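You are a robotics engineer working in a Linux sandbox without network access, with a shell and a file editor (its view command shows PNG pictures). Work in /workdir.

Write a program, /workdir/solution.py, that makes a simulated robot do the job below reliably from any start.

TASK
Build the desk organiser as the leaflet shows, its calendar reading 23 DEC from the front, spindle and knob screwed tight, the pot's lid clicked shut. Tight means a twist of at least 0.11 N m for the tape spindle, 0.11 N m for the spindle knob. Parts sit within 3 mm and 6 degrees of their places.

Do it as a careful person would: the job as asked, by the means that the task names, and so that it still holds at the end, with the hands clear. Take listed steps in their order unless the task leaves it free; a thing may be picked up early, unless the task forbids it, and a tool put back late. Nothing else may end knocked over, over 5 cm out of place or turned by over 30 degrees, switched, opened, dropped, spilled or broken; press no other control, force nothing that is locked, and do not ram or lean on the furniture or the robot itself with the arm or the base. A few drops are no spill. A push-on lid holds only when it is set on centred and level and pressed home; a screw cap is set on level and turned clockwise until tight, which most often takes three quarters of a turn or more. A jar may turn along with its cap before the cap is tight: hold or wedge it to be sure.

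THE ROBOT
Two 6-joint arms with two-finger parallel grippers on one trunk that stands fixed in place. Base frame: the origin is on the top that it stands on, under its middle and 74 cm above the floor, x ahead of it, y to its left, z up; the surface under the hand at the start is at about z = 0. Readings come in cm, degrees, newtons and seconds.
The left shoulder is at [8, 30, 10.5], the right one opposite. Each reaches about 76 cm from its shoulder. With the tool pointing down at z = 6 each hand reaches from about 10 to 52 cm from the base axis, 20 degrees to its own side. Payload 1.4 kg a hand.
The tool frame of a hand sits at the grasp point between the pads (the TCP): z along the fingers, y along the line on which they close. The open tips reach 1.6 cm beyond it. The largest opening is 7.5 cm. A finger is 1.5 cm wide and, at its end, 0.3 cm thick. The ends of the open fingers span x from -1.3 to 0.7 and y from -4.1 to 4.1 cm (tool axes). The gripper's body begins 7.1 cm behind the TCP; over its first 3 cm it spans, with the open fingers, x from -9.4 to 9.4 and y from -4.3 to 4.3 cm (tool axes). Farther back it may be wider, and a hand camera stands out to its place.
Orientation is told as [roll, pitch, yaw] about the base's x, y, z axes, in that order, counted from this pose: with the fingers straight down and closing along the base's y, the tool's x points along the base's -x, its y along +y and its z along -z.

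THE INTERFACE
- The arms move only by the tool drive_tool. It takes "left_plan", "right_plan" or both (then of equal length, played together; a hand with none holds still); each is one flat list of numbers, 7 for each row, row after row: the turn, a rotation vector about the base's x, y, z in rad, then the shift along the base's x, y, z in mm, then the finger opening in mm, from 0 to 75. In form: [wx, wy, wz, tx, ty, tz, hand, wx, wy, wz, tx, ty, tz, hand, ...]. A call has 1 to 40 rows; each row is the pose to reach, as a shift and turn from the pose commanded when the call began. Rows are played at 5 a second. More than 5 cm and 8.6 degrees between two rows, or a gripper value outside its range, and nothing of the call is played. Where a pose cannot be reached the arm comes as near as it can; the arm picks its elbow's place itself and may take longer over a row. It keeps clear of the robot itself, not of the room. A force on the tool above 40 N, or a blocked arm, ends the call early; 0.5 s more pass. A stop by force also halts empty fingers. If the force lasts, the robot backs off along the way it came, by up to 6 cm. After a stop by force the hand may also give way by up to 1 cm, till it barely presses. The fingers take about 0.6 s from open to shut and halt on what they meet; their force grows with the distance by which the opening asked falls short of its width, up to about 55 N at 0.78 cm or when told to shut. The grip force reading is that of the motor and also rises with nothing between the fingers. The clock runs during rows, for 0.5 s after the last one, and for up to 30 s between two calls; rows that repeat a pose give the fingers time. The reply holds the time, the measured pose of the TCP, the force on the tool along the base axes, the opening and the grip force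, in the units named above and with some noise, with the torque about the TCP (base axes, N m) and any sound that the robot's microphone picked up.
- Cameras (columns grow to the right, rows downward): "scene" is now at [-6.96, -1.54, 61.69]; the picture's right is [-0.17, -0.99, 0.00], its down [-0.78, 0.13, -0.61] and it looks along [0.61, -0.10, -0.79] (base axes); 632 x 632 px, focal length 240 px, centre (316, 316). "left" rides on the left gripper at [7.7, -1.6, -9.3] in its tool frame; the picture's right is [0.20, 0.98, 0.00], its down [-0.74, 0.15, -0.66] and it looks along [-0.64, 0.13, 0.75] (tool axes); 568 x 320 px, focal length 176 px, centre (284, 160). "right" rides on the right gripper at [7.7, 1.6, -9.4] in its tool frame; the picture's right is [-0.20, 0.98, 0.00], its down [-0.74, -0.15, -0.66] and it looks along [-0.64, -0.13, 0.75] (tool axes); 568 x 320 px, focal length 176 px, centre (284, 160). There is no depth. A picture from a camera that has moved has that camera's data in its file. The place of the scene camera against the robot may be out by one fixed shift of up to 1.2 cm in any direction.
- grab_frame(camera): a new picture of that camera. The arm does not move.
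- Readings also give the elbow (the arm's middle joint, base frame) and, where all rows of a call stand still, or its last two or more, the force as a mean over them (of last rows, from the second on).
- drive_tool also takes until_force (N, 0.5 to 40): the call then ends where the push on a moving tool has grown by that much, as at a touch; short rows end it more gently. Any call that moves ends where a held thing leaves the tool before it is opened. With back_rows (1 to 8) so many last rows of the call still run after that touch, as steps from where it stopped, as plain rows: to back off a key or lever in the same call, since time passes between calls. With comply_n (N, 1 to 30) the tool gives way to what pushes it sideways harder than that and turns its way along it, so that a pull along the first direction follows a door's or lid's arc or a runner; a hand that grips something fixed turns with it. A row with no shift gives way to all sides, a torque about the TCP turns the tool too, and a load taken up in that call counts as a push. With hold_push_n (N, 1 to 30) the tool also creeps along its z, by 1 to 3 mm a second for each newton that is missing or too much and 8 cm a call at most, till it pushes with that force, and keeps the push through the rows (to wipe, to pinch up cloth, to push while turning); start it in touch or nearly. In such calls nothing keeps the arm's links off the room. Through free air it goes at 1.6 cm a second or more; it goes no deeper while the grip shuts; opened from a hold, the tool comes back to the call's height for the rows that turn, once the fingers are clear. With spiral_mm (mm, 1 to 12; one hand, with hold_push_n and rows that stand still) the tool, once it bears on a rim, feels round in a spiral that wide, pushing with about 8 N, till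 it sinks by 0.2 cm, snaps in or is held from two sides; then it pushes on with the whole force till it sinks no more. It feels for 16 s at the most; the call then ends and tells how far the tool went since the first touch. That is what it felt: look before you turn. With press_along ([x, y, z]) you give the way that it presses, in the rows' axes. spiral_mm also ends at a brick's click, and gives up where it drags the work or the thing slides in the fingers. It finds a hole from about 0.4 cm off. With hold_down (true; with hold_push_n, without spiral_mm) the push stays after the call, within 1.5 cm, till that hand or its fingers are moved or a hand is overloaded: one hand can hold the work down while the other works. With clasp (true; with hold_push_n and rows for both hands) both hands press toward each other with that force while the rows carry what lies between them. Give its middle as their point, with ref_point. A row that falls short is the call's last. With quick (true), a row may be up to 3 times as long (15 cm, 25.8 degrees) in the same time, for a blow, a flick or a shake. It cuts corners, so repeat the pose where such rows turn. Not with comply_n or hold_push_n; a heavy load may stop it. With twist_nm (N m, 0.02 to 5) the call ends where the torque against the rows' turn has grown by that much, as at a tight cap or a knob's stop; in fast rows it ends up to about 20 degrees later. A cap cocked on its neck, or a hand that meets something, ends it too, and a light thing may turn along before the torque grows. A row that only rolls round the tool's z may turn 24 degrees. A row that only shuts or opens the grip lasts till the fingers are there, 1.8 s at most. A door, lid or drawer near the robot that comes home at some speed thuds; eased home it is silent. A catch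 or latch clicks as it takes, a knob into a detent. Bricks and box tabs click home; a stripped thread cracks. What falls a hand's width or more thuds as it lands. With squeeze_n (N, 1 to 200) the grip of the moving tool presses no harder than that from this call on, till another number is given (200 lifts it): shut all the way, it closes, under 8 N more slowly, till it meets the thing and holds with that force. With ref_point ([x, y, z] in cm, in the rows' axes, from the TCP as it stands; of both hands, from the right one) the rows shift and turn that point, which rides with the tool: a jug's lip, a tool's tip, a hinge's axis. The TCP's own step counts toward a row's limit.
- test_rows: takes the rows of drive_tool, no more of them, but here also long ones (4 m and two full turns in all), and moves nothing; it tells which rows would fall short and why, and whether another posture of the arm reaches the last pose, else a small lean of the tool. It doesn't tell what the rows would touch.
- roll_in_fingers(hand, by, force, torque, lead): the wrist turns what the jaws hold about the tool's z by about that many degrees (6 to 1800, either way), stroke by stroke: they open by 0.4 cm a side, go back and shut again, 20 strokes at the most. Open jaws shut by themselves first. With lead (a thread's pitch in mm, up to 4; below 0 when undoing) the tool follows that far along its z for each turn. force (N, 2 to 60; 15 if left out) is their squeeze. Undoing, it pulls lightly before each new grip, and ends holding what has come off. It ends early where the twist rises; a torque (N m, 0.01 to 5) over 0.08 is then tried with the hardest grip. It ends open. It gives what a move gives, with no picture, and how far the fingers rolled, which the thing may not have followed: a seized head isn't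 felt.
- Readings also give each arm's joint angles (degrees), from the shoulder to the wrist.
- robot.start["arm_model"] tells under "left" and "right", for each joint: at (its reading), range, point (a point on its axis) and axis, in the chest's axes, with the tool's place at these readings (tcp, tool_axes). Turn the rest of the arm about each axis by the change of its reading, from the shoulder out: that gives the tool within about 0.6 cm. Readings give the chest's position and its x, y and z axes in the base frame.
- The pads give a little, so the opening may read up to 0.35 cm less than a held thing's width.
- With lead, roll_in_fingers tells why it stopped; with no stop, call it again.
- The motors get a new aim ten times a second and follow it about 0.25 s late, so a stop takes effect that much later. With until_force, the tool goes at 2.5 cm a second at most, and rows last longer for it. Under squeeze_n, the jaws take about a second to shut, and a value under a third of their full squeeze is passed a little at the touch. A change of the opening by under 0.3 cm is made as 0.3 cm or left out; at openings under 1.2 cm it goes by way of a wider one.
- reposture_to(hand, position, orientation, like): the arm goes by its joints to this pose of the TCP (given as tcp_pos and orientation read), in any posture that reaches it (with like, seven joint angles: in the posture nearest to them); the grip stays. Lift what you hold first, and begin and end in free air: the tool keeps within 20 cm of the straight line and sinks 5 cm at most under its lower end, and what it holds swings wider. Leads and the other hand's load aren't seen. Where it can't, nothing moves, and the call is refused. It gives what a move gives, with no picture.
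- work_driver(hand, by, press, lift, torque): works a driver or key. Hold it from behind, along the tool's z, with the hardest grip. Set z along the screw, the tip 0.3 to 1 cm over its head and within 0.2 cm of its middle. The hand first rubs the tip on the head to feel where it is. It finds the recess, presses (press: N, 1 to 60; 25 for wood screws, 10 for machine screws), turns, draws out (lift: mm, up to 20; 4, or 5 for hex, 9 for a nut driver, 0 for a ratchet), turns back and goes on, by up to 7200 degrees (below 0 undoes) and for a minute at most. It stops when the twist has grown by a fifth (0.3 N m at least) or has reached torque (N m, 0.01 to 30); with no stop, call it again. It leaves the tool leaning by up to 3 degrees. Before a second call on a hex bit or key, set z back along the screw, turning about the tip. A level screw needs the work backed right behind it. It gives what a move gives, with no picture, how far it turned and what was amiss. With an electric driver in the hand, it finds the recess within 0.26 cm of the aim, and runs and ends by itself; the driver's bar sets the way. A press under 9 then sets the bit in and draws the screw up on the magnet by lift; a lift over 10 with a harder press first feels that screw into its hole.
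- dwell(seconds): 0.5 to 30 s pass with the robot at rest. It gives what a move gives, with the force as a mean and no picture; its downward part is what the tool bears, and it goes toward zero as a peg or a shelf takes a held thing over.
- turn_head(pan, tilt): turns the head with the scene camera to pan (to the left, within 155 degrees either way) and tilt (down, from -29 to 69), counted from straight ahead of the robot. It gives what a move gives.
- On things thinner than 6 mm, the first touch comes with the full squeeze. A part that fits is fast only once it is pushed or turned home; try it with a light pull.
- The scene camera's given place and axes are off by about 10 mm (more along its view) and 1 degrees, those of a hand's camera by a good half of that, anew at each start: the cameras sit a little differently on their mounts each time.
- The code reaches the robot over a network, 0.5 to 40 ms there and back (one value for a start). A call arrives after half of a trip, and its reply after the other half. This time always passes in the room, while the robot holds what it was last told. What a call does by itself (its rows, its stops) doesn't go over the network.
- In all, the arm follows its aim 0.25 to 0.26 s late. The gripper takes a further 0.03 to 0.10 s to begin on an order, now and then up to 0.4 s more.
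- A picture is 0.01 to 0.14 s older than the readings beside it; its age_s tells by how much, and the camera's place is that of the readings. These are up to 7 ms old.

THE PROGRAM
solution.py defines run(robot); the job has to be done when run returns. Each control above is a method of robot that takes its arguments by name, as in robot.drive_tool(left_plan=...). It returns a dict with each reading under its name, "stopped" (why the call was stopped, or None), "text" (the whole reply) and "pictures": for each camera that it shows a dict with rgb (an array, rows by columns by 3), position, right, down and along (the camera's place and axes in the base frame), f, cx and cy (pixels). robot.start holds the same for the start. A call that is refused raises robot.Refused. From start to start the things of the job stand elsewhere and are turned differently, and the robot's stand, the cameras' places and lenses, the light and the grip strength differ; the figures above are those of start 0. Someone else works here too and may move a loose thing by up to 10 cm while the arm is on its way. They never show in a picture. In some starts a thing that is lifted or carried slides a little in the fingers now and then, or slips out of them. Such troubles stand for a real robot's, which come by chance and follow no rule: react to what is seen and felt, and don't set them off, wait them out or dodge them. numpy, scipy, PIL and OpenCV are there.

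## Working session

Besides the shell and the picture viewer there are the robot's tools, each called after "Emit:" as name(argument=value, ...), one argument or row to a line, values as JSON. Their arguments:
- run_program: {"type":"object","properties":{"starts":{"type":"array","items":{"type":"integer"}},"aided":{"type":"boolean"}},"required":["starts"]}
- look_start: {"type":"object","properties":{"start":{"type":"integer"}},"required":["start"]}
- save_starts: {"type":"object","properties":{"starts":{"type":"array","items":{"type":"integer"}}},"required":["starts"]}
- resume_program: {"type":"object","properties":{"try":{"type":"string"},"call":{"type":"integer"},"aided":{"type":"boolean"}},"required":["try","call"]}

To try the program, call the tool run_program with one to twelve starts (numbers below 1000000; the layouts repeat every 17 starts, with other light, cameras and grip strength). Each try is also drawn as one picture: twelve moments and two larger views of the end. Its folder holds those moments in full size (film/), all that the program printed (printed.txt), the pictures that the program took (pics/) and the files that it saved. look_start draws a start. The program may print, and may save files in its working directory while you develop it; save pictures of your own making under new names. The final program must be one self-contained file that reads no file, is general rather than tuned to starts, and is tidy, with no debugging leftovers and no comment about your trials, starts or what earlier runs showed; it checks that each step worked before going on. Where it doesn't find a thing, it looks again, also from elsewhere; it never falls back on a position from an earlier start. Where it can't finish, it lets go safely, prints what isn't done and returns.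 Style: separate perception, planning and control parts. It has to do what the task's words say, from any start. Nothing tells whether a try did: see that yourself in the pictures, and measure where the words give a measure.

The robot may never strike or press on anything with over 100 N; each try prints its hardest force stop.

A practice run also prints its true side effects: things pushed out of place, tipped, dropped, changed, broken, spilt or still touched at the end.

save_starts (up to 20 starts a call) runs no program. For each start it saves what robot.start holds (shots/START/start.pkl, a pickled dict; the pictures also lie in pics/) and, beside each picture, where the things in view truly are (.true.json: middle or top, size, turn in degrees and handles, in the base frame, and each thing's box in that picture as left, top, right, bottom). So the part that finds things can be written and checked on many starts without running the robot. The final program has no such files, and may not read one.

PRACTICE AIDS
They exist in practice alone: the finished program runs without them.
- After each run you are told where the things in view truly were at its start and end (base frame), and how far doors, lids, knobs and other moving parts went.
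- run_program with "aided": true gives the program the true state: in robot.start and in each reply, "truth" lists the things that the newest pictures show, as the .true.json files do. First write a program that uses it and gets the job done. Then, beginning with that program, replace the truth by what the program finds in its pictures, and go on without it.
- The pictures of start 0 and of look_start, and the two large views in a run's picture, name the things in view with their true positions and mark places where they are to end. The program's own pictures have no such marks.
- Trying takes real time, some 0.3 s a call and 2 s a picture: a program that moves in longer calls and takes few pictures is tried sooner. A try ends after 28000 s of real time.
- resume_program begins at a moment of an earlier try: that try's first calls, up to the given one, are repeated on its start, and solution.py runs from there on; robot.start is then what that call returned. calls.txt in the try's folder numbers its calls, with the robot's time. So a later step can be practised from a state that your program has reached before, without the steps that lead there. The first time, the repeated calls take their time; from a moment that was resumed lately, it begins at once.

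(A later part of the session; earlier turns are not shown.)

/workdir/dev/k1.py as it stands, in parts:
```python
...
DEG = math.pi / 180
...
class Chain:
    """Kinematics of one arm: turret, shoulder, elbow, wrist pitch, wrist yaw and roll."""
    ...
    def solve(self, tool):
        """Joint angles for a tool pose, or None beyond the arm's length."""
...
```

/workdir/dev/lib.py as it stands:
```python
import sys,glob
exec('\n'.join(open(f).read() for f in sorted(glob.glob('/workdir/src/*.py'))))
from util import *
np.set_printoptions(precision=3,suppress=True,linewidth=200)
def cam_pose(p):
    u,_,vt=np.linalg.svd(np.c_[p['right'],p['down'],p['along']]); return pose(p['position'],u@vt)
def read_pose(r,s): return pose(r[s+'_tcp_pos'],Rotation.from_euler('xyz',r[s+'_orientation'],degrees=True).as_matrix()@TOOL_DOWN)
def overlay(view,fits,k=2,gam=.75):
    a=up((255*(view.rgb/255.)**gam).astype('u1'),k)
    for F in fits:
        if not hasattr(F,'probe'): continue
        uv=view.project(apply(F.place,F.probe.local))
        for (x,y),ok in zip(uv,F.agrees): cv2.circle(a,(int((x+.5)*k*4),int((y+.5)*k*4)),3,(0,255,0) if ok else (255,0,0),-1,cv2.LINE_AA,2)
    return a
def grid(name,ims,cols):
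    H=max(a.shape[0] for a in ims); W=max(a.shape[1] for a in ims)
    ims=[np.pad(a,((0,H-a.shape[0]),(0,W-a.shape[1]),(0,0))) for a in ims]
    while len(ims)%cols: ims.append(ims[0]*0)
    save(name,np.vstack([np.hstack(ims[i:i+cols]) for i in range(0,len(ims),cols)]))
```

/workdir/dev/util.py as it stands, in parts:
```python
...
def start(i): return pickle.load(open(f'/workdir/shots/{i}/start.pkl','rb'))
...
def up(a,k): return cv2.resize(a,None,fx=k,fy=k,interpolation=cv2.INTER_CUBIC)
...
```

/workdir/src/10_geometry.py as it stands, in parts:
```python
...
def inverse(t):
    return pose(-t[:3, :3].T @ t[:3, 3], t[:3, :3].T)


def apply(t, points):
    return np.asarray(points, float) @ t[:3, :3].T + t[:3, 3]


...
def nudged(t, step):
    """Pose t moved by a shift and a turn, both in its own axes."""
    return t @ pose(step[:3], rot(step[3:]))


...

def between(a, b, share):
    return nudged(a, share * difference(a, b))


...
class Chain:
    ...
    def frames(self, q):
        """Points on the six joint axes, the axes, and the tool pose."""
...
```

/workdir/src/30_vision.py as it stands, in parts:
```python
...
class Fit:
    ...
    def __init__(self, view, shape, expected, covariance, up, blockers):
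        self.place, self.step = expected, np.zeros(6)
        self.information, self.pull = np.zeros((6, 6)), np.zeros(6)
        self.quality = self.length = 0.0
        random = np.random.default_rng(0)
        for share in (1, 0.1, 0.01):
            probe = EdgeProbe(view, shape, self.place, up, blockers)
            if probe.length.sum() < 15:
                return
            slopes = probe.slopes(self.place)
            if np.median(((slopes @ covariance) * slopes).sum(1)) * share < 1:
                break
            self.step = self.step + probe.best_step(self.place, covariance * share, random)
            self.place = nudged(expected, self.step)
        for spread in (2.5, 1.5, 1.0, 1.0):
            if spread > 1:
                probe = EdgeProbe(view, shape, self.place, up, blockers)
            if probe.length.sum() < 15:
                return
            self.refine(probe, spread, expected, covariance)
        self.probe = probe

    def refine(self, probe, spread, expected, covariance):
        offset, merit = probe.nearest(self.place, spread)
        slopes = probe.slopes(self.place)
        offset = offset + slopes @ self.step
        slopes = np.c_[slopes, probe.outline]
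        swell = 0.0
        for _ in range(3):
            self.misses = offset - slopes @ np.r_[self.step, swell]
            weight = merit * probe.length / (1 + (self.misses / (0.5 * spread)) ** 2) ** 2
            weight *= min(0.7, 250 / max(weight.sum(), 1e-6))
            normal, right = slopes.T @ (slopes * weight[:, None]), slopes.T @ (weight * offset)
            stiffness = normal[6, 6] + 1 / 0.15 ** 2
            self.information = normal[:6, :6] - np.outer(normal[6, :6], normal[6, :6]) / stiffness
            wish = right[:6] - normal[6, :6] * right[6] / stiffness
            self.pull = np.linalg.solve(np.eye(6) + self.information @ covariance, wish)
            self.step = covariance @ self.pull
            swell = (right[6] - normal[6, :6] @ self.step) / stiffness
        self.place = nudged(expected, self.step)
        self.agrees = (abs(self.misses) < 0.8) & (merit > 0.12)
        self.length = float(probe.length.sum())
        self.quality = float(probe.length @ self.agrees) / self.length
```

View /workdir/v/a.png

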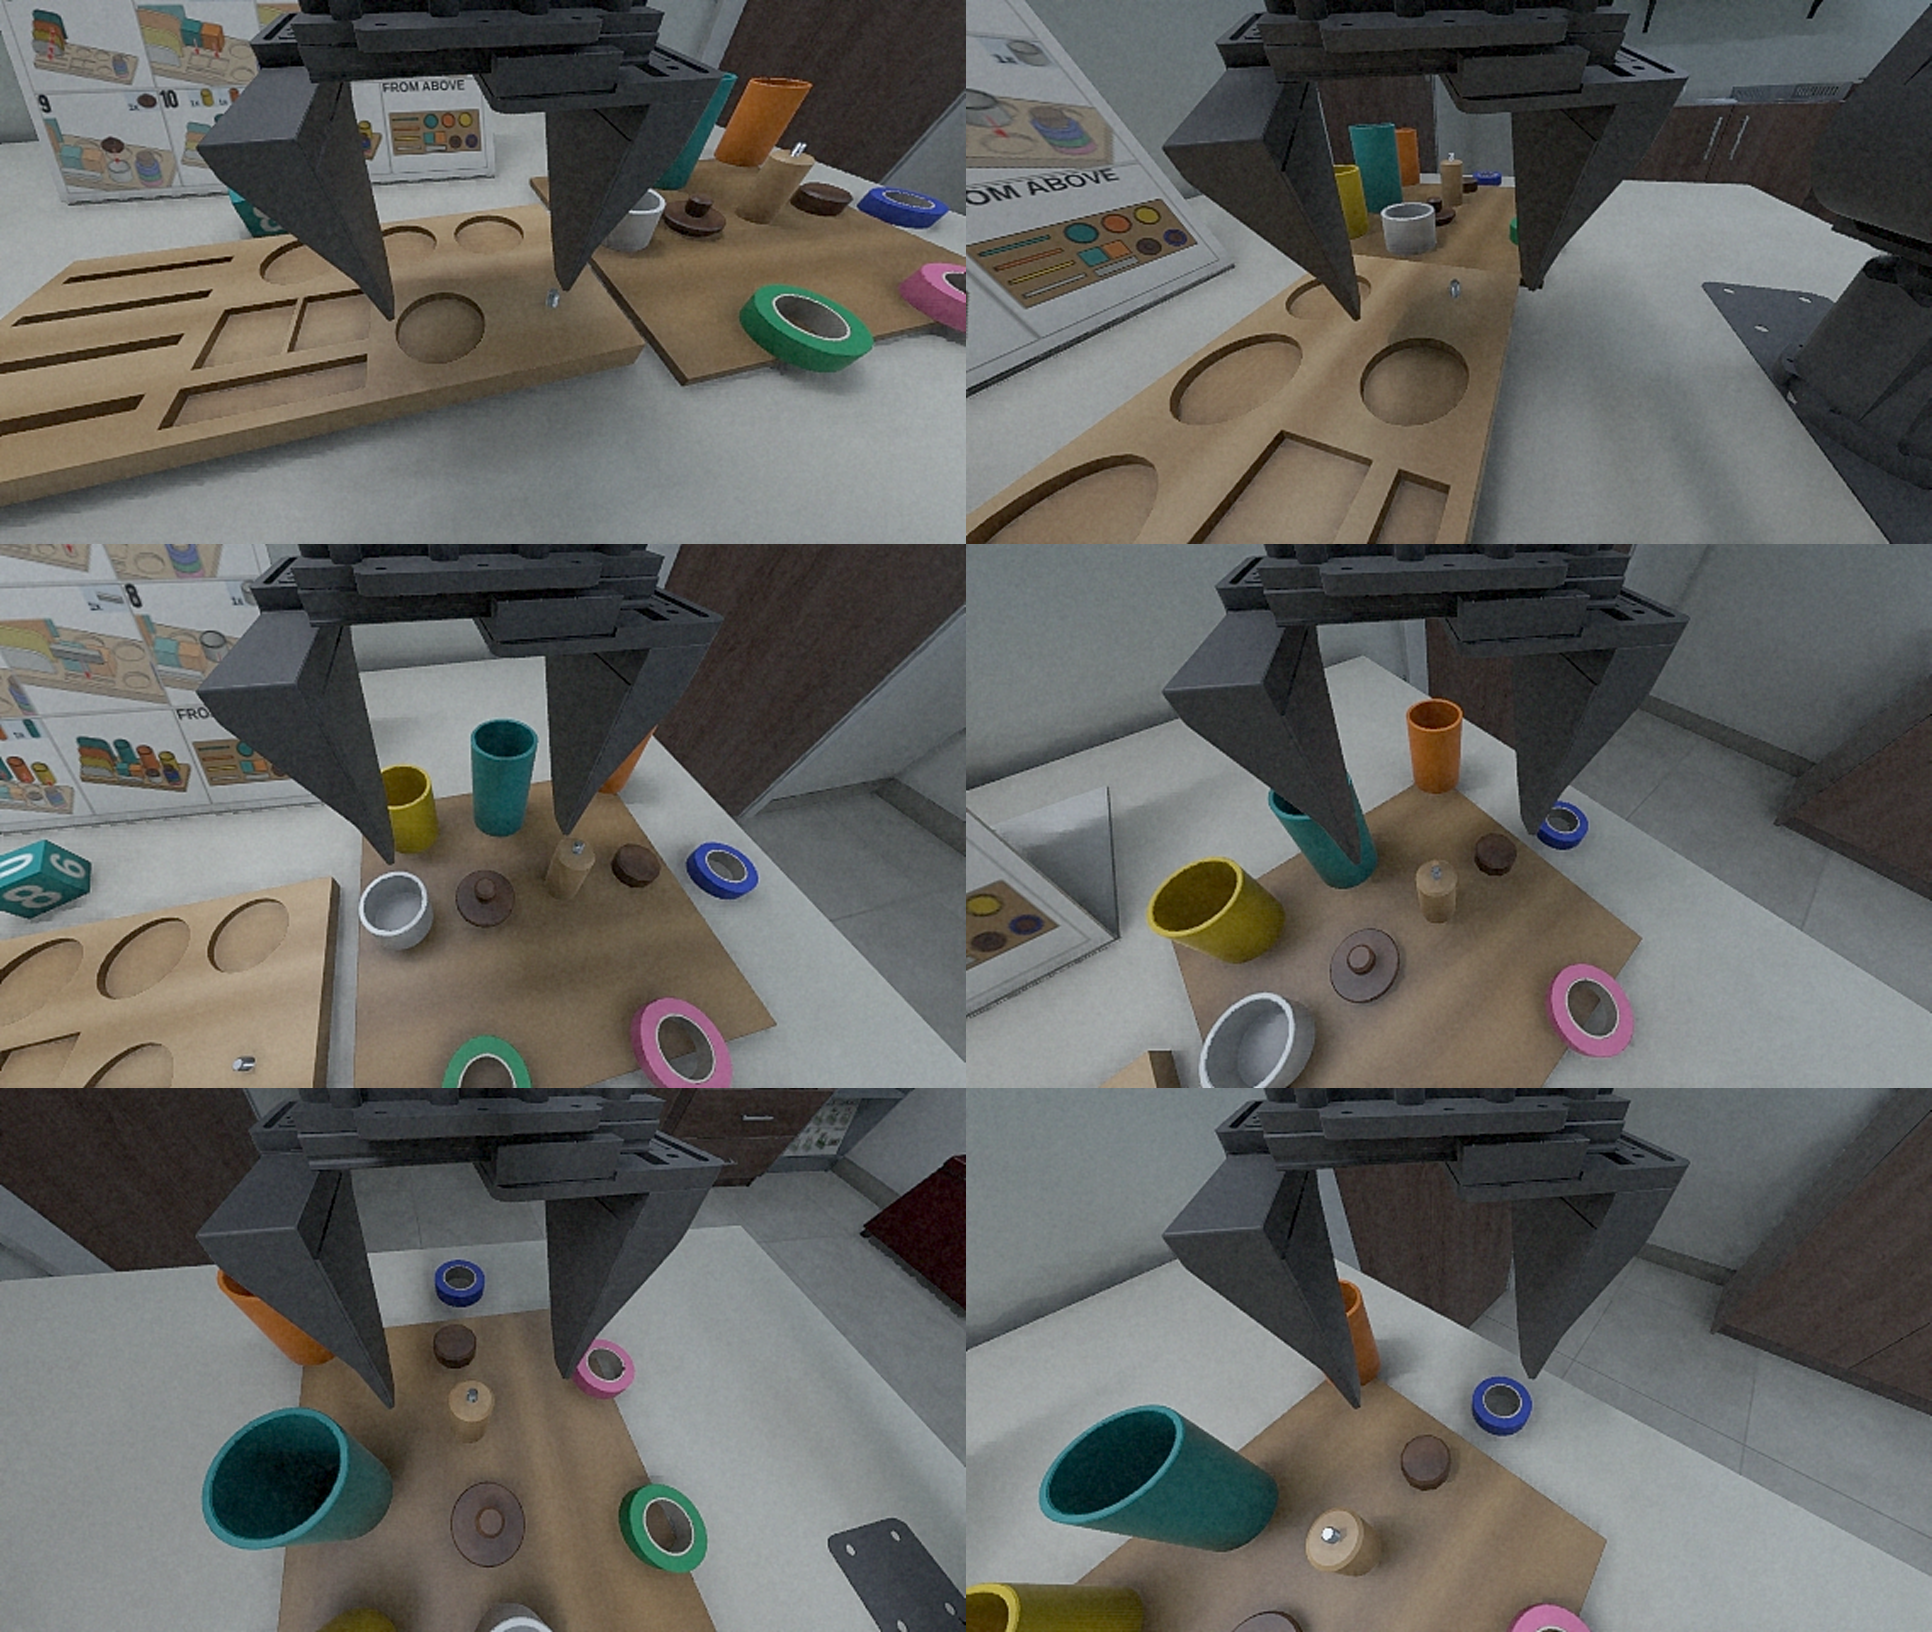

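```bash
cd /workdir/dev; sed -n 20,49p ../exp/e1.py; cat > m1.py <<'E'
from lib import *
log=pickle.load(open('../runs/003_start2/log.pkl','rb'))
ch=Chain([6,-30])
c0=None
for e in log:
    if e['tag'] in('cal','up') or e['side']!='right': continue
    T=read_pose(e['r'],'right')
    if c0 is None: c0=e['cmd']
    print(e['tag'],(e['cmd'][:3,3]-c0[:3,3])*10,(T[:3,3]-c0[:3,3])*10,np.round((ch.solve(e['cmd'])-ch.solve(c0))/DEG,2),np.round((ch.solve(T)-ch.solve(c0))/DEG,2),e['r']['right_wrist_force'])
p=[e for e in log if e['pic'] is not None][3]['pic']; print({k:v for k,v in p.items() if k!='rgb'})
for i in range(17): s=start(i); print(i,s['left_tcp_pos'],s['left_orientation'],s['right_tcp_pos'],s['right_orientation'],s['head pan, tilt'])
E
OMP_NUM_THREADS=1 python3 m1.py | cut -c1-200
```

```text
        s.note(tag,look)
    def note(s,tag,look):
        p=s.r.grab_frame(camera=s.side)['pictures'][s.side] if look else None
        LOG.append(dict(tag=tag,side=s.side,cmd=s.cmd,r={k:v for k,v in s.last.items() if k not in('pictures','truth')},pic=p))
def run(robot):
    L=A(robot,'left'); R=A(robot,'right'); rng=np.random.default_rng(0)
    try:
        L.go(hand_pose([38,30,16],0,10*DEG),'up',False)
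        R.go(shifted(R.cmd,[0,0,4]),'up',False)
        R.go(hand_pose([28,-22,16],10*DEG,5*DEG),'up',False)
        T0=hand_pose([27,-22,8],10*DEG)
        R.go(T0,'st')
        for ax in (X,Y,Z):
            for k in list(range(1,9))+list(range(7,-9,-1))+list(range(-7,1)):
                R.go(shifted(T0,ax*.1*k),'st',k%2==0,hold=0)
        for arm,ys,yaw0 in ((R,(-32,-5),15),(L,(-16,0),-55)):
            if arm is L:
                R.go(hand_pose([28,-22,16],10*DEG,5*DEG),'up',False); R.go(hand_pose([25,-55,16],-40*DEG,10*DEG),'up',False)
                L.go(hand_pose([32,0,16],-45*DEG,10*DEG),'up',False)
            n=0
            while n<36:
                T=hand_pose([rng.uniform(22,36),rng.uniform(*ys),rng.uniform(7.5,14)],(yaw0+rng.uniform(-90,90))*DEG,rng.uniform(-10,20)*DEG)
                if n%3==0: T=nudged(T,np.r_[0,0,0,rng.uniform(-15,15)*DEG,0,0])
                if arm.ch.margin(T)<3*DEG: continue
                qa,qb=arm.ch.solve(arm.cmd),arm.ch.solve(T)
                if min(arm.ch.forward(qa+(qb-qa)*k/10)[2,3] for k in range(11))<7.4: continue
                arm.g=[75,50,30,10,0,75][n%6]
                arm.go(T,'cal'); n+=1
    finally:
        pickle.dump(LOG,open('log.pkl','wb'))
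st [0. 0. 0.] [-2.7 -1.3  0.9] [0. 0. 0. 0. 0. 0.] [ 0.08 -0.94  0.67  0.    0.25  0.08] [-2.4, -1.5, -0.4]
st [ 1.  0. -0.] [-2.6 -1.9 -0.1] [-0.07  0.2  -0.21  0.    0.   -0.07] [-0.03 -0.62  0.64  0.03  0.3   0.07] [-1.5, 0.3, -1.3]
st [2. 0. 0.] [-1.7 -1.4 -0.4] [-0.14  0.41 -0.41  0.   -0.   -0.14] [-0.02 -0.3   0.41  0.04  0.28  0.18] [-1.9, -1.2, -0.5]
st [3. 0. 0.] [-1.4 -1.7 -0.6] [-0.21  0.61 -0.62  0.   -0.   -0.21] [-0.11 -0.16  0.33  0.07  0.26  0.09] [-1.3, -0.1, -0.1]
st [4. 0. 0.] [ 0.1 -1.3 -0.9] [-0.28  0.82 -0.83  0.01  0.   -0.28] [-0.14  0.19  0.05  0.    0.26  0.06] [-1.5, 0.0, -0.5]
st [5. 0. 0.] [ 2.5 -1.3 -0.8] [-0.34  1.02 -1.04  0.01  0.   -0.34] [-0.29  0.68 -0.47  0.03  0.27 -0.19] [-6.1, -0.7, -2.1]
st [ 6. -0.  0.] [ 3.8 -0.5 -0.6] [-0.41  1.23 -1.25  0.02 -0.   -0.41] [-0.22  1.   -0.83  0.08  0.27 -0.12] [-1.5, -1.4, -1.4]
st [7. 0. 0.] [ 5.  -0.8 -0.5] [-0.48  1.43 -1.46  0.02 -0.   -0.48] [-0.35  1.12 -1.    0.03  0.28 -0.25] [-1.1, -0.6, -1.4]
st [ 8.  0. -0.] [ 6.3 -0.9 -0.3] [-0.54  1.64 -1.67  0.03  0.   -0.54] [-0.46  1.47 -1.38  0.16  0.27 -0.36] [-3.7, -0.8, -1.2]
st [7. 0. 0.] [ 6.2 -0.8 -0.2] [-0.48  1.43 -1.46  0.02 -0.   -0.48] [-0.44  1.35 -1.31  0.1   0.28 -0.24] [-1.5, -0.2, -0.5]
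st [ 6. -0.  0.] [ 6.  -0.5 -0.2] [-0.41  1.23 -1.25  0.02 -0.   -0.41] [-0.35  1.34 -1.29  0.1   0.28 -0.25] [1.0, 0.6, 0.4]
st [5. 0. 0.] [ 5.3 -0.5 -0.8] [-0.34  1.02 -1.04  0.01  0.   -0.34] [-0.3   1.31 -1.11  0.04  0.27 -0.3 ] [1.8, 0.3, 0.8]
st [4. 0. 0.] [ 4.5 -0.6 -0.7] [-0.28  0.82 -0.83  0.01  0.   -0.28] [-0.26  1.04 -0.88 -0.02  0.28 -0.26] [2.1, 0.2, 0.7]
st [3. 0. 0.] [ 3.8 -1.   0.1] [-0.21  0.61 -0.62  0.   -0.   -0.21] [-0.27  0.65 -0.7  -0.01  0.31 -0.27] [2.3, 0.1, 0.6]
st [2. 0. 0.] [ 3.4 -0.7 -0.1] [-0.14  0.41 -0.41  0.   -0.   -0.14] [-0.19  0.69 -0.68  0.03  0.3  -0.19] [0.8, 0.3, -0.2]
st [ 1.  0. -0.] [ 1.4 -1.2 -0.3] [-0.07  0.2  -0.21  0.    0.   -0.07] [-0.16  0.26 -0.19 -0.02  0.3  -0.16] [1.7, 0.6, 0.8]
st [0. 0. 0.] [ 1.4 -1.2 -0.3] [ 0. -0.  0.  0.  0.  0.] [-0.16  0.26 -0.19 -0.02  0.3  -0.16] [0.6, -1.1, 0.9]
st [-1. -0. -0.] [ 0.5 -1.3 -1.7] [ 0.07 -0.21  0.21 -0.   -0.    0.07] [-0.12  0.22  0.19 -0.27  0.28 -0.12] [1.4, -0.5, 0.0]
st [-2.  0. -0.] [ 0.  -1.1 -0.8] [ 0.14 -0.41  0.41  0.    0.    0.14] [-0.04 -0.    0.19 -0.14  0.3  -0.04] [1.6, -0.6, -0.2]
st [-3.  0.  0.] [-0.8 -1.2 -1.4] [ 0.21 -0.62  0.61  0.   -0.    0.21] [-0.01 -0.05  0.4  -0.2   0.28 -0.01] [1.1, -0.7, 1.7]
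st [-4.  0. -0.] [-1.8 -1.6 -0.8] [ 0.28 -0.82  0.82  0.   -0.    0.28] [-0.01 -0.41  0.59 -0.14  0.3  -0.01] [2.3, -0.6, 0.1]
st [-5. -0.  0.] [-3.4 -1.1 -1.3] [ 0.36 -1.03  1.02  0.01 -0.    0.36] [ 0.2  -0.68  0.97 -0.25  0.3   0.2 ] [2.1, -1.4, 0.0]
st [-6.  0.  0.] [-3.5 -1.  -0.5] [ 0.43 -1.23  1.22  0.01  0.    0.43] [ 0.24 -0.82  0.91 -0.14  0.31  0.24] [1.9, -0.9, 0.9]
st [-7.  0.  0.] [-5.1 -1.3 -0.8] [ 0.5  -1.44  1.42  0.02  0.    0.5 ] [ 0.29 -1.15  1.31 -0.21  0.31  0.29] [2.6, -0.2, 0.2]
st [-8.  0. -0.] [-6.6 -1.7 -0.9] [ 0.58 -1.64  1.62  0.02 -0.    0.58] [ 0.32 -1.49  1.66 -0.22  0.31  0.32] [2.6, 0.4, 0.7]
st [-7.  0.  0.] [-6.9 -1.5 -0.8] [ 0.5  -1.44  1.42  0.02  0.    0.5 ] [ 0.37 -1.45  1.62 -0.12  0.3   0.37] [-0.3, -1.6, -0.7]
st [-6.  0.  0.] [-6.5 -1.1 -0.4] [ 0.43 -1.23  1.22  0.01  0.    0.43] [ 0.44 -1.44  1.5  -0.11  0.31  0.44] [-4.8, -3.0, -1.5]
st [-5. -0.  0.] [-5.1 -1.  -0.7] [ 0.36 -1.03  1.02  0.01 -0.    0.36] [ 0.36 -1.14  1.27 -0.18  0.31  0.36] [-1.1, -1.1, -0.7]
st [-4.  0. -0.] [-4.7 -1.4 -0.9] [ 0.28 -0.82  0.82  0.   -0.    0.28] [ 0.23 -1.08  1.26 -0.23  0.31  0.33] [-1.4, -0.4, -0.6]
st [-3.  0.  0.] [-3.2 -1.  -0.6] [ 0.21 -0.62  0.61  0.   -0.    0.21] [ 0.19 -0.66  0.8  -0.09  0.3   0.29] [-1.4, -1.1, -0.6]
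st [-2.  0. -0.] [-3.1 -1.1 -0.6] [ 0.14 -0.41  0.41  0.    0.    0.14] [ 0.15 -0.65  0.79 -0.09  0.3   0.35] [-1.5, -0.4, -0.8]
st [-1. -0. -0.] [-2.3 -1.  -0.7] [ 0.07 -0.21  0.21 -0.   -0.    0.07] [ 0.11 -0.47  0.64 -0.11  0.3   0.31] [-1.2, 0.2, -0.3]
st [0. 0. 0.] [-0.8 -0.1 -0.2] [ 0. -0.  0.  0.  0.  0.] [ 0.21 -0.21  0.24 -0.08  0.31  0.31] [-1.4, 0.0, -0.4]
st [0. 1. 0.] [0.1 0.4 0.1] [ 0.2   0.07 -0.07  0.    0.    0.2 ] [ 0.25 -0.01 -0.03 -0.01  0.31  0.35] [-0.9, -0.8, -1.5]
st [0. 2. 0.] [0.  0.9 0. ] [ 0.4   0.14 -0.14  0.   -0.    0.4 ] [ 0.38  0.02 -0.03 -0.03  0.31  0.38] [-1.2, -1.1, -1.4]
st [0. 3. 0.] [-0.3  1.3  0. ] [ 0.6   0.22 -0.22  0.   -0.    0.6 ] [ 0.48 -0.02 -0.   -0.03  0.31  0.48] [-0.8, -2.4, -0.1]
st [0. 4. 0.] [-0.2  2.5 -0.1] [ 0.8   0.29 -0.29  0.    0.    0.8 ] [ 0.7   0.19 -0.17  0.03  0.3   0.7 ] [-1.3, -1.3, -0.2]
st [-0.  5. -0.] [0.3 3.5 0.7] [ 1.    0.36 -0.37  0.   -0.    1.  ] [ 0.83  0.13 -0.33  0.03  0.23  0.83] [-1.6, -0.9, -0.1]
st [0. 6. 0.] [0.6 5.1 0.5] [ 1.2   0.44 -0.44  0.   -0.    1.2 ] [ 1.13  0.41 -0.55  0.07  0.21  1.03] [-1.2, -1.6, -1.1]
st [0. 7. 0.] [0.  5.4 0.7] [ 1.4   0.51 -0.52  0.   -0.    1.4 ] [ 1.28  0.41 -0.58  0.22  0.3   1.18] [-0.2, -1.1, -0.9]
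st [0. 8. 0.] [0.  5.8 0.6] [ 1.6   0.59 -0.59  0.   -0.    1.6 ] [ 1.3   0.43 -0.57  0.18  0.2   1.2 ] [-1.5, -0.6, -0.6]
st [0. 7. 0.] [ 0.2  6.  -0.4] [ 1.4   0.51 -0.52  0.   -0.    1.4 ] [ 1.39  0.55 -0.46 -0.04  0.3   1.29] [-1.1, -1.1, -0.5]
st [0. 6. 0.] [ 0.3  5.7 -0.4] [ 1.2   0.44 -0.44  0.   -0.    1.2 ] [ 1.3   0.54 -0.45 -0.04  0.3   1.3 ] [0.3, 0.1, 0.2]
st [-0.  5. -0.] [ 0.5  5.3 -0.2] [ 1.    0.36 -0.37  0.   -0.    1.  ] [ 1.19  0.54 -0.5   0.01  0.3   1.29] [1.2, 0.7, -0.2]
st [0. 4. 0.] [ 0.5  5.3 -0.2] [ 0.8   0.29 -0.29  0.    0.    0.8 ] [ 1.19  0.54 -0.5   0.01  0.3   1.29] [0.4, 0.7, -0.3]
st [0. 3. 0.] [ 0.   4.3 -0.3] [ 0.6   0.22 -0.22  0.   -0.    0.6 ] [ 1.03  0.37 -0.3  -0.01  0.3   1.13] [1.4, 1.9, 0.4]
st [0. 2. 0.] [ 0.   2.6 -0.4] [ 0.4   0.14 -0.14  0.   -0.    0.4 ] [ 0.68  0.34 -0.23  0.04  0.28  0.78] [0.6, 1.0, 0.2]
st [0. 1. 0.] [ 0.5  1.3 -0.5] [ 0.2   0.07 -0.07  0.    0.    0.2 ] [ 0.38  0.35 -0.22  0.02  0.28  0.48] [2.0, 1.7, 1.0]
st [0. 0. 0.] [-0.8 -0.1 -0.7] [ 0. -0.  0.  0.  0.  0.] [0.17 0.08 0.11 0.05 0.26 0.37] [2.2, 2.1, 0.8]
st [ 0. -1.  0.] [-0.2 -1.4 -1.1] [-0.2  -0.07  0.07 -0.    0.   -0.2 ] [-0.13  0.04  0.23 -0.13  0.28  0.07] [0.3, 0.7, 0.4]
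st [ 0. -2. -0.] [-0.3 -2.  -1.2] [-0.4  -0.14  0.14 -0.    0.   -0.4 ] [-0.25  0.07  0.24 -0.07  0.26 -0.05] [1.9, 1.8, 0.8]
st [-0. -3. -0.] [-0.2 -3.  -0.8] [-0.61 -0.21  0.21 -0.    0.   -0.61] [-0.45 -0.09  0.29 -0.06  0.28 -0.25] [0.2, 1.5, 0.3]
st [ 0. -4.  0.] [ 0.2 -4.  -0.8] [-0.81 -0.28  0.28  0.    0.   -0.81] [-0.68 -0.07  0.28 -0.06  0.28 -0.48] [-0.1, -0.5, -0.4]
st [ 0. -5.  0.] [ 0.6 -4.7 -0.6] [-1.02 -0.35  0.35  0.    0.   -1.02] [-0.83 -0.14  0.28 -0.1   0.3  -0.73] [0.2, 0.8, 0.0]
st [ 0. -6.  0.] [ 0.6 -6.4 -0.8] [-1.22 -0.41  0.41  0.    0.   -1.22] [-1.17 -0.25  0.43 -0.14  0.3  -1.07] [1.3, 1.8, -0.1]
st [ 0. -7.  0.] [ 0.5 -6.3 -0.8] [-1.43 -0.48  0.48  0.    0.   -1.43] [-1.15 -0.17  0.37 -0.06  0.28 -1.05] [1.4, 1.6, 0.5]
st [-0. -8. -0.] [ 0.5 -8.3 -1.2] [-1.63 -0.54  0.54  0.   -0.   -1.63] [-1.58 -0.28  0.58 -0.16  0.28 -1.38] [0.4, 1.4, 0.7]
st [ 0. -7.  0.] [ 0.6 -7.9 -1.3] [-1.43 -0.48  0.48  0.    0.   -1.43] [-1.49 -0.23  0.55 -0.18  0.28 -1.39] [0.0, -0.6, -0.1]
st [ 0. -6.  0.] [ 0.  -7.1 -1.2] [-1.22 -0.41  0.41  0.    0.   -1.22] [-1.27 -0.3   0.6  -0.16  0.28 -1.27] [-0.6, -0.5, -0.7]
st [ 0. -5.  0.] [ 0.  -7.1 -1.2] [-1.02 -0.35  0.35  0.    0.   -1.02] [-1.27 -0.3   0.6  -0.16  0.28 -1.27] [0.4, -0.5, 0.9]
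st [ 0. -4.  0.] [-0.3 -5.1 -1.4] [-0.81 -0.28  0.28  0.    0.   -0.81] [-0.84 -0.22  0.56 -0.2   0.28 -0.84] [-1.2, -1.0, -0.8]
st [-0. -3. -0.] [-0.6 -5.2 -1.2] [-0.61 -0.21  0.21 -0.    0.   -0.61] [-0.85 -0.21  0.52 -0.07  0.27 -0.85] [2.0, -0.9, -1.0]
st [ 0. -2. -0.] [-0.9 -3.8 -1.1] [-0.4  -0.14  0.14 -0.    0.   -0.4 ] [-0.52 -0.27  0.54 -0.13  0.28 -0.62] [-1.9, -1.3, -1.7]
st [ 0. -1.  0.] [-1.2 -2.6 -1. ] [-0.2  -0.07  0.07 -0.    0.   -0.2 ] [-0.25 -0.25  0.5  -0.11  0.28 -0.35] [-2.9, -1.8, -1.4]
st [0. 0. 0.] [-0.9 -2.2 -0.5] [ 0. -0.  0.  0.  0.  0.] [-0.18 -0.27  0.39 -0.07  0.3  -0.28] [-0.7, -1.6, -1.4]
st [ 0. -0.  1.] [-0.5 -1.8  0.3] [-0.   -0.04 -0.19  0.23 -0.   -0.  ] [-0.13 -0.2   0.13  0.11  0.3  -0.23] [0.3, -0.7, -0.8]
st [ 0. -0.  2.] [-0.4 -2.1  0.3] [-0.   -0.08 -0.38  0.46 -0.   -0.  ] [-0.21 -0.2   0.13  0.12  0.3  -0.21] [-0.9, -1.1, -0.1]
st [ 0. -0.  3.] [ 0.  -2.2  1.7] [-0.   -0.12 -0.57  0.69 -0.   -0.  ] [-0.27 -0.28 -0.13  0.36  0.31 -0.17] [-0.8, 0.5, -2.2]
st [0. 0. 4.] [ 0.2 -1.4  3.1] [ 0.   -0.16 -0.76  0.92  0.    0.  ] [-0.16 -0.25 -0.48  0.67  0.21 -0.16] [-1.1, -1.2, -0.8]
st [0. 0. 5.] [ 1.2 -1.3  4.8] [ 0.   -0.2  -0.95  1.16  0.    0.  ] [-0.22 -0.2  -0.94  0.98  0.23 -0.12] [2.1, 1.2, 1.2]
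st [0. 0. 6.] [ 0.2 -1.1  4.8] [ 0.   -0.24 -1.15  1.39  0.    0.  ] [-0.05 -0.19 -0.92  1.16  0.3  -0.05] [0.8, -0.7, 0.3]
st [0. 0. 7.] [-0.5 -1.2  5.1] [ 0.   -0.28 -1.34  1.62  0.    0.  ] [-0.03 -0.26 -0.9   1.31  0.28 -0.03] [-1.1, -0.8, -0.5]
st [ 0. -0.  8.] [-0.4 -1.4  6.4] [-0.   -0.31 -1.54  1.85 -0.   -0.  ] [-0.08 -0.3  -1.16  1.61  0.28 -0.08] [0.3, -1.2, -1.2]
st [0. 0. 7.] [ 0.3 -1.1  6. ] [ 0.   -0.28 -1.34  1.62  0.    0.  ] [-0.06 -0.21 -1.17  1.43  0.3  -0.06] [0.0, -1.3, -0.2]
st [0. 0. 6.] [ 0.1 -1.   5.5] [ 0.   -0.24 -1.15  1.39  0.    0.  ] [-0.03 -0.23 -1.04  1.32  0.3  -0.03] [1.2, -1.4, 1.2]
st [0. 0. 5.] [ 0.  -0.1  4.8] [ 0.   -0.2  -0.95  1.16  0.    0.  ] [ 0.11 -0.26 -0.86  1.06  0.21  0.11] [-2.1, -2.5, -0.9]
st [0. 0. 4.] [0.7 0.1 4.2] [ 0.   -0.16 -0.76  0.92  0.    0.  ] [ 0.12 -0.27 -0.75  0.76  0.25  0.12] [-0.6, -0.2, 1.9]
st [ 0. -0.  3.] [0.7 0.  4.2] [-0.   -0.12 -0.57  0.69 -0.   -0.  ] [ 0.09 -0.18 -0.82  0.84  0.23  0.09] [-0.2, -0.8, 0.7]
st [ 0. -0.  2.] [ 0.9 -0.1  2.9] [-0.   -0.08 -0.38  0.46 -0.   -0.  ] [ 0.05 -0.01 -0.68  0.62  0.21  0.05] [-0.8, -0.6, 0.3]
st [ 0. -0.  1.] [0.7 0.  2.1] [-0.   -0.04 -0.19  0.23 -0.   -0.  ] [ 0.08 -0.01 -0.5   0.44  0.21  0.08] [1.0, -0.7, 0.4]
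st [0. 0. 0.] [ 0.5 -0.7  0.5] [ 0. -0.  0.  0.  0.  0.] [-0.06 -0.03 -0.1   0.07  0.21  0.04] [2.4, 0.5, 1.4]
st [ 0.  0. -1.] [ 0.4 -0.3  0.4] [ 0.    0.04  0.19 -0.23  0.    0.  ] [ 0.03 -0.02 -0.09  0.04  0.21  0.13] [0.2, 0.5, 0.5]
st [ 0.  0. -2.] [ 0.2 -0.9 -0.8] [ 0.    0.09  0.38 -0.46 -0.   -0.  ] [-0.08 -0.06  0.22 -0.23  0.21  0.02] [2.2, 0.5, 1.6]
st [-0. -0. -3.] [ 0.7 -0.3 -1.6] [ 0.    0.13  0.56 -0.69 -0.    0.  ] [ 0.03 -0.06  0.38 -0.58  0.25  0.13] [0.7, 0.2, 1.2]
st [ 0.  0. -4.] [ 0.7 -0.1 -2.6] [ 0.    0.18  0.75 -0.93  0.    0.  ] [ 0.06  0.09  0.48 -0.73  0.23  0.16] [0.0, 0.4, 0.9]
st [ 0.  0. -5.] [ 0.6  0.3 -3.3] [ 0.    0.22  0.93 -1.16 -0.   -0.  ] [ 0.17  0.04  0.67 -0.98  0.25  0.17] [0.1, -0.5, 0.0]
st [ 0.  0. -6.] [ 0.2 -0.4 -4.5] [-0.    0.27  1.12 -1.39 -0.   -0.  ] [ 0.03  0.05  0.96 -1.17  0.23  0.13] [-0.8, -0.6, 0.2]
st [ 0. -0. -7.] [ 1.  -0.5 -5.7] [-0.    0.32  1.3  -1.62 -0.   -0.  ] [-0.05  0.17  1.1  -1.53  0.25  0.15] [-1.1, 0.1, 1.6]
st [ 0.  0. -8.] [-0.1 -0.3 -7.1] [ 0.    0.37  1.49 -1.86 -0.   -0.  ] [ 0.08  0.22  1.41 -1.7   0.21  0.08] [1.1, -1.3, 1.0]
st [ 0. -0. -7.] [-0.1 -0.7 -7. ] [-0.    0.32  1.3  -1.62 -0.   -0.  ] [-0.02  0.18  1.42 -1.67  0.21  0.08] [-0.7, -0.8, -0.9]
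st [ 0.  0. -6.] [-0.1 -0.7 -7. ] [-0.    0.27  1.12 -1.39 -0.   -0.  ] [-0.02  0.18  1.42 -1.67  0.21  0.08] [-0.6, -0.4, -0.2]
st [ 0.  0. -5.] [-0.2 -0.7 -6.6] [ 0.    0.22  0.93 -1.16 -0.   -0.  ] [-0.01  0.14  1.37 -1.58  0.21  0.09] [-1.5, 0.2, -0.8]
st [ 0.  0. -4.] [ 0.5 -0.3 -4.8] [ 0.    0.18  0.75 -0.93  0.    0.  ] [ 0.03  0.14  0.94 -1.24  0.23  0.13] [-0.6, 0.4, -0.5]
st [-0. -0. -3.] [ 0.1 -0.8 -4.7] [ 0.    0.13  0.56 -0.69 -0.    0.  ] [-0.07  0.1   0.97 -1.14  0.21  0.13] [-1.5, 0.1, -1.3]
st [ 0.  0. -2.] [-0.4 -1.2 -4.2] [ 0.    0.09  0.38 -0.46 -0.   -0.  ] [-0.07  0.15  0.84 -0.85  0.28  0.13] [-0.4, -0.8, 0.1]
st [ 0.  0. -1.] [-0.4 -1.1 -2.7] [ 0.    0.04  0.19 -0.23  0.    0.  ] [-0.06  0.18  0.48 -0.42  0.26  0.14] [-1.0, 0.0, -0.5]
st [0. 0. 0.] [ 0.7 -0.5 -1.4] [ 0. -0.  0.  0.  0.  0.] [-0.04  0.19  0.13 -0.29  0.2   0.06] [-1.2, -0.3, -1.0]
{'position': array([ 19.46, -21.72,  17.32]), 'right': array([ 0.031,  1.   , -0.008]), 'down': array([ 0.754, -0.018,  0.657]), 'along': array([ 0.656, -0.027, -0.754]), 'f': 175.5, 'cx': 284.0, 'cy'
0 [39.85, 29.66, 10.85] [-0.2, 1.1, 0.0] [18.81, -62.9, 11.65] [-0.9, -0.1, -0.2] [-9.7, 52.1]
1 [39.63, 29.64, 11.79] [-0.2, 1.7, 0.0] [16.31, -54.08, 12.48] [-1.0, 0.1, -0.3] [-13.1, 57.0]
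2 [39.87, 29.67, 11.12] [-0.2, 1.1, 0.0] [17.97, -53.42, 11.9] [-0.9, 0.3, -0.3] [-11.8, 60.9]
3 [39.84, 29.64, 10.83] [-0.2, 1.1, -0.1] [20.4, -62.29, 11.65] [-0.9, 0.0, -0.2] [-12.6, 50.8]
4 [39.31, 29.72, 10.29] [-0.2, 2.2, 0.1] [39.76, -29.67, 11.89] [0.2, 1.6, -0.1] [-12.9, 62.5]
5 [39.2, 29.66, 11.08] [-0.3, 2.5, 0.0] [39.75, -29.7, 11.76] [0.2, 2.1, -0.1] [-11.6, 49.3]
6 [39.83, 29.71, 10.77] [-0.2, 1.1, 0.1] [18.14, -53.1, 11.77] [-0.6, 0.5, 0.1] [-11.3, 54.4]
7 [39.68, 29.64, 10.95] [-0.2, 1.5, 0.0] [39.74, -29.76, 11.84] [0.3, 2.0, 0.8] [-12.9, 58.7]
8 [39.65, 29.62, 11.09] [-0.3, 1.6, -0.1] [18.77, -62.89, 11.8] [-0.9, 0.0, -0.4] [-12.4, 55.7]
9 [39.65, 29.66, 10.9] [-0.3, 1.5, 0.0] [39.82, -29.73, 11.72] [0.1, 1.9, -0.1] [-11.1, 58.2]
10 [39.67, 29.66, 11.06] [-0.2, 1.4, 0.0] [18.66, -62.84, 11.83] [-0.8, 0.3, -0.4] [-9.5, 48.5]
11 [39.79, 29.69, 12.24] [-0.2, 1.3, 0.1] [15.97, -54.17, 12.39] [-0.9, 0.3, -0.3] [-9.7, 50.4]
12 [39.84, 29.69, 10.97] [-0.2, 1.1, 0.1] [18.66, -62.87, 11.74] [-0.8, 0.3, -0.3] [-12.3, 54.1]
13 [39.69, 29.7, 11.01] [-0.2, 1.5, 0.1] [20.92, -62.08, 11.63] [-0.7, 0.1, -0.4] [-10.2, 61.4]
14 [39.73, 29.59, 10.89] [-0.2, 0.0, 0.0] [18.79, -62.84, 11.63] [-0.8, 0.0, -0.2] [-12.3, 59.2]
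15 [39.8, 29.63, 10.21] [-0.3, 1.1, 0.0] [17.47, -53.56, 12.91] [-0.8, 0.3, 0.6] [-11.2, 43.0]
16 [39.32, 29.66, 11.02] [-0.3, 2.2, 0.0] [21.26, -61.97, 11.68] [-1.0, 0.0, -0.3] [-8.7, 61.0]
```

```bash
cd /workdir; python3 - <<'E'
import re
s=open('src/10_geometry.py').read()
s=s.replace('''def between(a, b, share):''','''def adjoint(t):
    """Carries a nudge of pose t over to the axes that t is given in."""
    r = t[:3, :3]
    return np.block([[r, np.cross(np.eye(3), t[:3, 3]) @ r], [0 * r, r]])


def between(a, b, share):''')
open('src/10_geometry.py','w').write(s)
s=open('src/30_vision.py').read()
s=s.replace("self.information, self.pull = np.zeros((6, 6)), np.zeros(6)","self.information, self.wish = np.zeros((6, 6)), np.zeros(6)")
s=s.replace('''            wish = right[:6] - normal[6, :6] * right[6] / stiffness
            self.pull = np.linalg.solve(np.eye(6) + self.information @ covariance, wish)
            self.step = covariance @ self.pull
''','''            self.wish = right[:6] - normal[6, :6] * right[6] / stiffness
            pull = np.linalg.solve(np.eye(6) + self.information @ covariance, self.wish)
            self.step = covariance @ pull
            self.surprise = float(self.step @ pull)
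''')
s=s.replace("self.quality = self.length = 0.0","self.quality = self.length = self.surprise = 0.0")
open('src/30_vision.py','w').write(s)
E
cat > src/35_belief.py <<'E'
# ---------------------------------------------------------------------------
# Perception: one Kalman filter over the arms' errors, the cameras and the things
# ---------------------------------------------------------------------------


def doubt(level, height, tilt, spin, place=None):
    """A pose covariance from spreads in cm and degrees; with a place, in that pose's own axes."""
    covariance = np.diag([level, level, height, tilt * DEG, tilt * DEG, spin * DEG]) ** 2
    if place is None:
        return covariance
    turn = np.kron(np.eye(2), place[:3, :3])
    return turn.T @ covariance @ turn


class Belief:
    """The joint covariance of all estimates."""

    def __init__(self):
        self.covariance = np.zeros((0, 0))
        self.members = []

    def enrol(self, member, covariance):
        size = len(self.covariance)
        at = slice(size, size + len(covariance))
        self.covariance = np.pad(self.covariance, (0, len(covariance)))
        self.covariance[at, at] = covariance
        self.members.append(member)
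        return at

    def blank(self):
        return np.zeros((6, len(self.covariance)))

    def spread(self, slopes):
        return slopes @ self.covariance @ slopes.T

    def fade(self, at, keep, covariance):
        """Keeps a share of what is known about one estimate, and adds new doubt."""
        self.covariance[at] *= np.reshape(keep, (-1, 1))
        self.covariance[:, at] *= keep
        self.covariance[at, at] += covariance

    def redefine(self, at, slopes):
        rows = slopes @ self.covariance
        self.covariance[at], self.covariance[:, at] = rows, rows.T
        self.covariance[at, at] = rows @ slopes.T

    def absorb(self, slopes, information, wish):
        """Takes in a measurement of a pose, given in information form."""
        cross = self.covariance @ slopes.T
        gain = cross @ np.linalg.inv(np.eye(6) + information @ slopes @ cross)
        self.covariance -= gain @ information @ cross.T
        self.covariance = (self.covariance + self.covariance.T) / 2
        step = gain @ wish
        for member in self.members:
            member.correct(step[member.at])


class Frame:
    """An estimated pose, given in the axes of a parent frame or of the table."""

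    def __init__(self, belief, local, covariance, parent=None):
        self.belief, self.local, self.parent = belief, local, parent
        self.at = belief.enrol(self, covariance)

    @property
    def pose(self):
        return self.local if self.parent is None else self.parent.pose @ self.local

    def correct(self, step):
        self.local = nudged(self.local, step)

    def slopes(self):
        slopes = self.belief.blank() if self.parent is None else adjoint(inverse(self.local)) @ self.parent.slopes()
        slopes[:, self.at] += np.eye(6)
        return slopes

    def attach(self, parent):
        """From now on the frame moves with another parent."""
        local, slopes = (self.pose, self.slopes()) if parent is None else relation(parent, self)
        self.belief.redefine(self.at, slopes)
        self.local, self.parent = local, parent

    def loosen(self, covariance):
        self.belief.fade(self.at, 1.0, covariance)

    def restart(self, local, covariance, parent=None):
        self.local, self.parent = local, parent
        self.belief.fade(self.at, 0.0, covariance)


def relation(observer, frame):
    """The pose of a frame in an observer's axes, and its slopes."""
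    local = inverse(observer.pose) @ frame.pose
    return local, frame.slopes() - adjoint(inverse(local)) @ observer.slopes()


class Hand:
    """Where the fingers truly are: the motors' readings, plus the joints' offsets, their sag
    under gravity and their slack, on a foot that may stand a little askew."""

    OFFSET = np.array([1.0, 1.0, 1.0, 2.5, 2.5, 2.5]) * DEG
    SAG = np.array([0.0, 0.05, 0.03, 0.7, 1.0, 0.2]) * DEG
    SAG_DOUBT = np.array([0.0, 0.05, 0.05, 0.5, 0.6, 0.4]) * DEG
    SLACK = np.array([0.14, 0.05, 0.06, 0.1, 0.1, 0.1]) * DEG
    FOOT = np.array([0.7, 0.7, 0.4, 0.7 * DEG, 0.7 * DEG, 0.3 * DEG])
    MASSES = np.array([1.5, 1.0, 0.4, 0.4, 0.7])

    def __init__(self, belief, chain, reading):
        self.belief, self.chain = belief, chain
        self.errors = np.r_[np.zeros(6), self.SAG, np.zeros(12)]
        self.at = belief.enrol(self, np.diag(np.r_[self.OFFSET, self.SAG_DOUBT, self.SLACK, self.FOOT]) ** 2)
        self.slack = slice(self.at.start + 12, self.at.start + 18)
        self.opening = 7.5
        self.read(chain.solve(reading))

    def load(self, joints):
        """The torque of the arm's weight on each joint, in N m."""
        points, axes, tool = self.chain.frames(joints)
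        centres = np.vstack([(points[1:4] + points[2:5]) / 2, points[4], apply(tool, (-3.5, 0, -8))])
        moments = np.cross(centres - points[:, None], -0.098 * Z) * self.MASSES[:, None]
        return (np.einsum("jmk,jk->jm", moments, axes) * np.triu(np.ones((6, 5)), -1)).sum(1)

    def bend(self, load):
        return self.errors[:6] + self.errors[6:12] * load + self.errors[12:18]

    def read(self, joints):
        self.joints, self.torques = joints, self.load(joints)
        self.correct(0.0)

    def follow(self, joints):
        """New readings; the farther a joint went, the less is known of its slack."""
        keep = np.exp(-0.03 - (abs(joints - self.joints) + 0.1 * abs(joints - self.joints).max()) / DEG)
        self.errors[12:18] *= keep
        self.belief.fade(self.slack, keep, np.diag(self.SLACK ** 2 * (1 - keep ** 2)))
        self.read(joints)

    def strain(self):
        """A push on the tool bends the arm by an amount that is not known."""
        self.belief.fade(self.slack, 1.0, np.diag((self.SLACK + np.array([0.1, 0.1, 0.1, 0.3, 0.3, 0.2]) * DEG) ** 2))

    def correct(self, step):
        self.errors = self.errors + step
        foot = pose(self.chain.foot)
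        self.stand = nudged(foot, self.errors[18:]) @ inverse(foot)
        points, axes, tool = self.chain.frames(self.joints + self.bend(self.torques))
        self.points, self.axes = apply(self.stand, points), axes @ self.stand[:3, :3].T
        self.pose = self.stand @ tool

    def slopes(self):
        turn = self.pose[:3, :3]
        joints = np.c_[np.cross(self.axes, self.pose[:3, 3] - self.points) @ turn, self.axes @ turn].T
        foot = adjoint(inverse(self.pose) @ self.stand @ pose(self.chain.foot))
        slopes = self.belief.blank()
        slopes[:, self.at] = np.c_[joints, joints * self.torques, joints, foot]
        return slopes

    def joints_for(self, tool):
        """The readings at which the fingers truly have this pose, or None."""
        joints = self.chain.solve(inverse(self.stand) @ tool)
        return None if joints is None else joints - self.bend(self.load(joints - self.bend(self.load(joints))))
E
cd dev; cat > m2.py <<'E'
from lib import *
log=pickle.load(open('../runs/004_start0/log.pkl','rb'))
P=[e for e in log if e['tag']=='g' and e['side']=='left']
grid('a',[up((255*(e['pic']['rgb'][::-1,::-1][40:280,150:420]/255.)**.55).astype('u1'),2.3) for e in P[:6]],3)
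grid('b',[up((255*(e['scene']['rgb'][200:400,300:500]/255.)**.55).astype('u1'),3) for e in P[:6]],3)
E
OMP_NUM_THREADS=1 python3 m2.py
```

```text
(no output)
```

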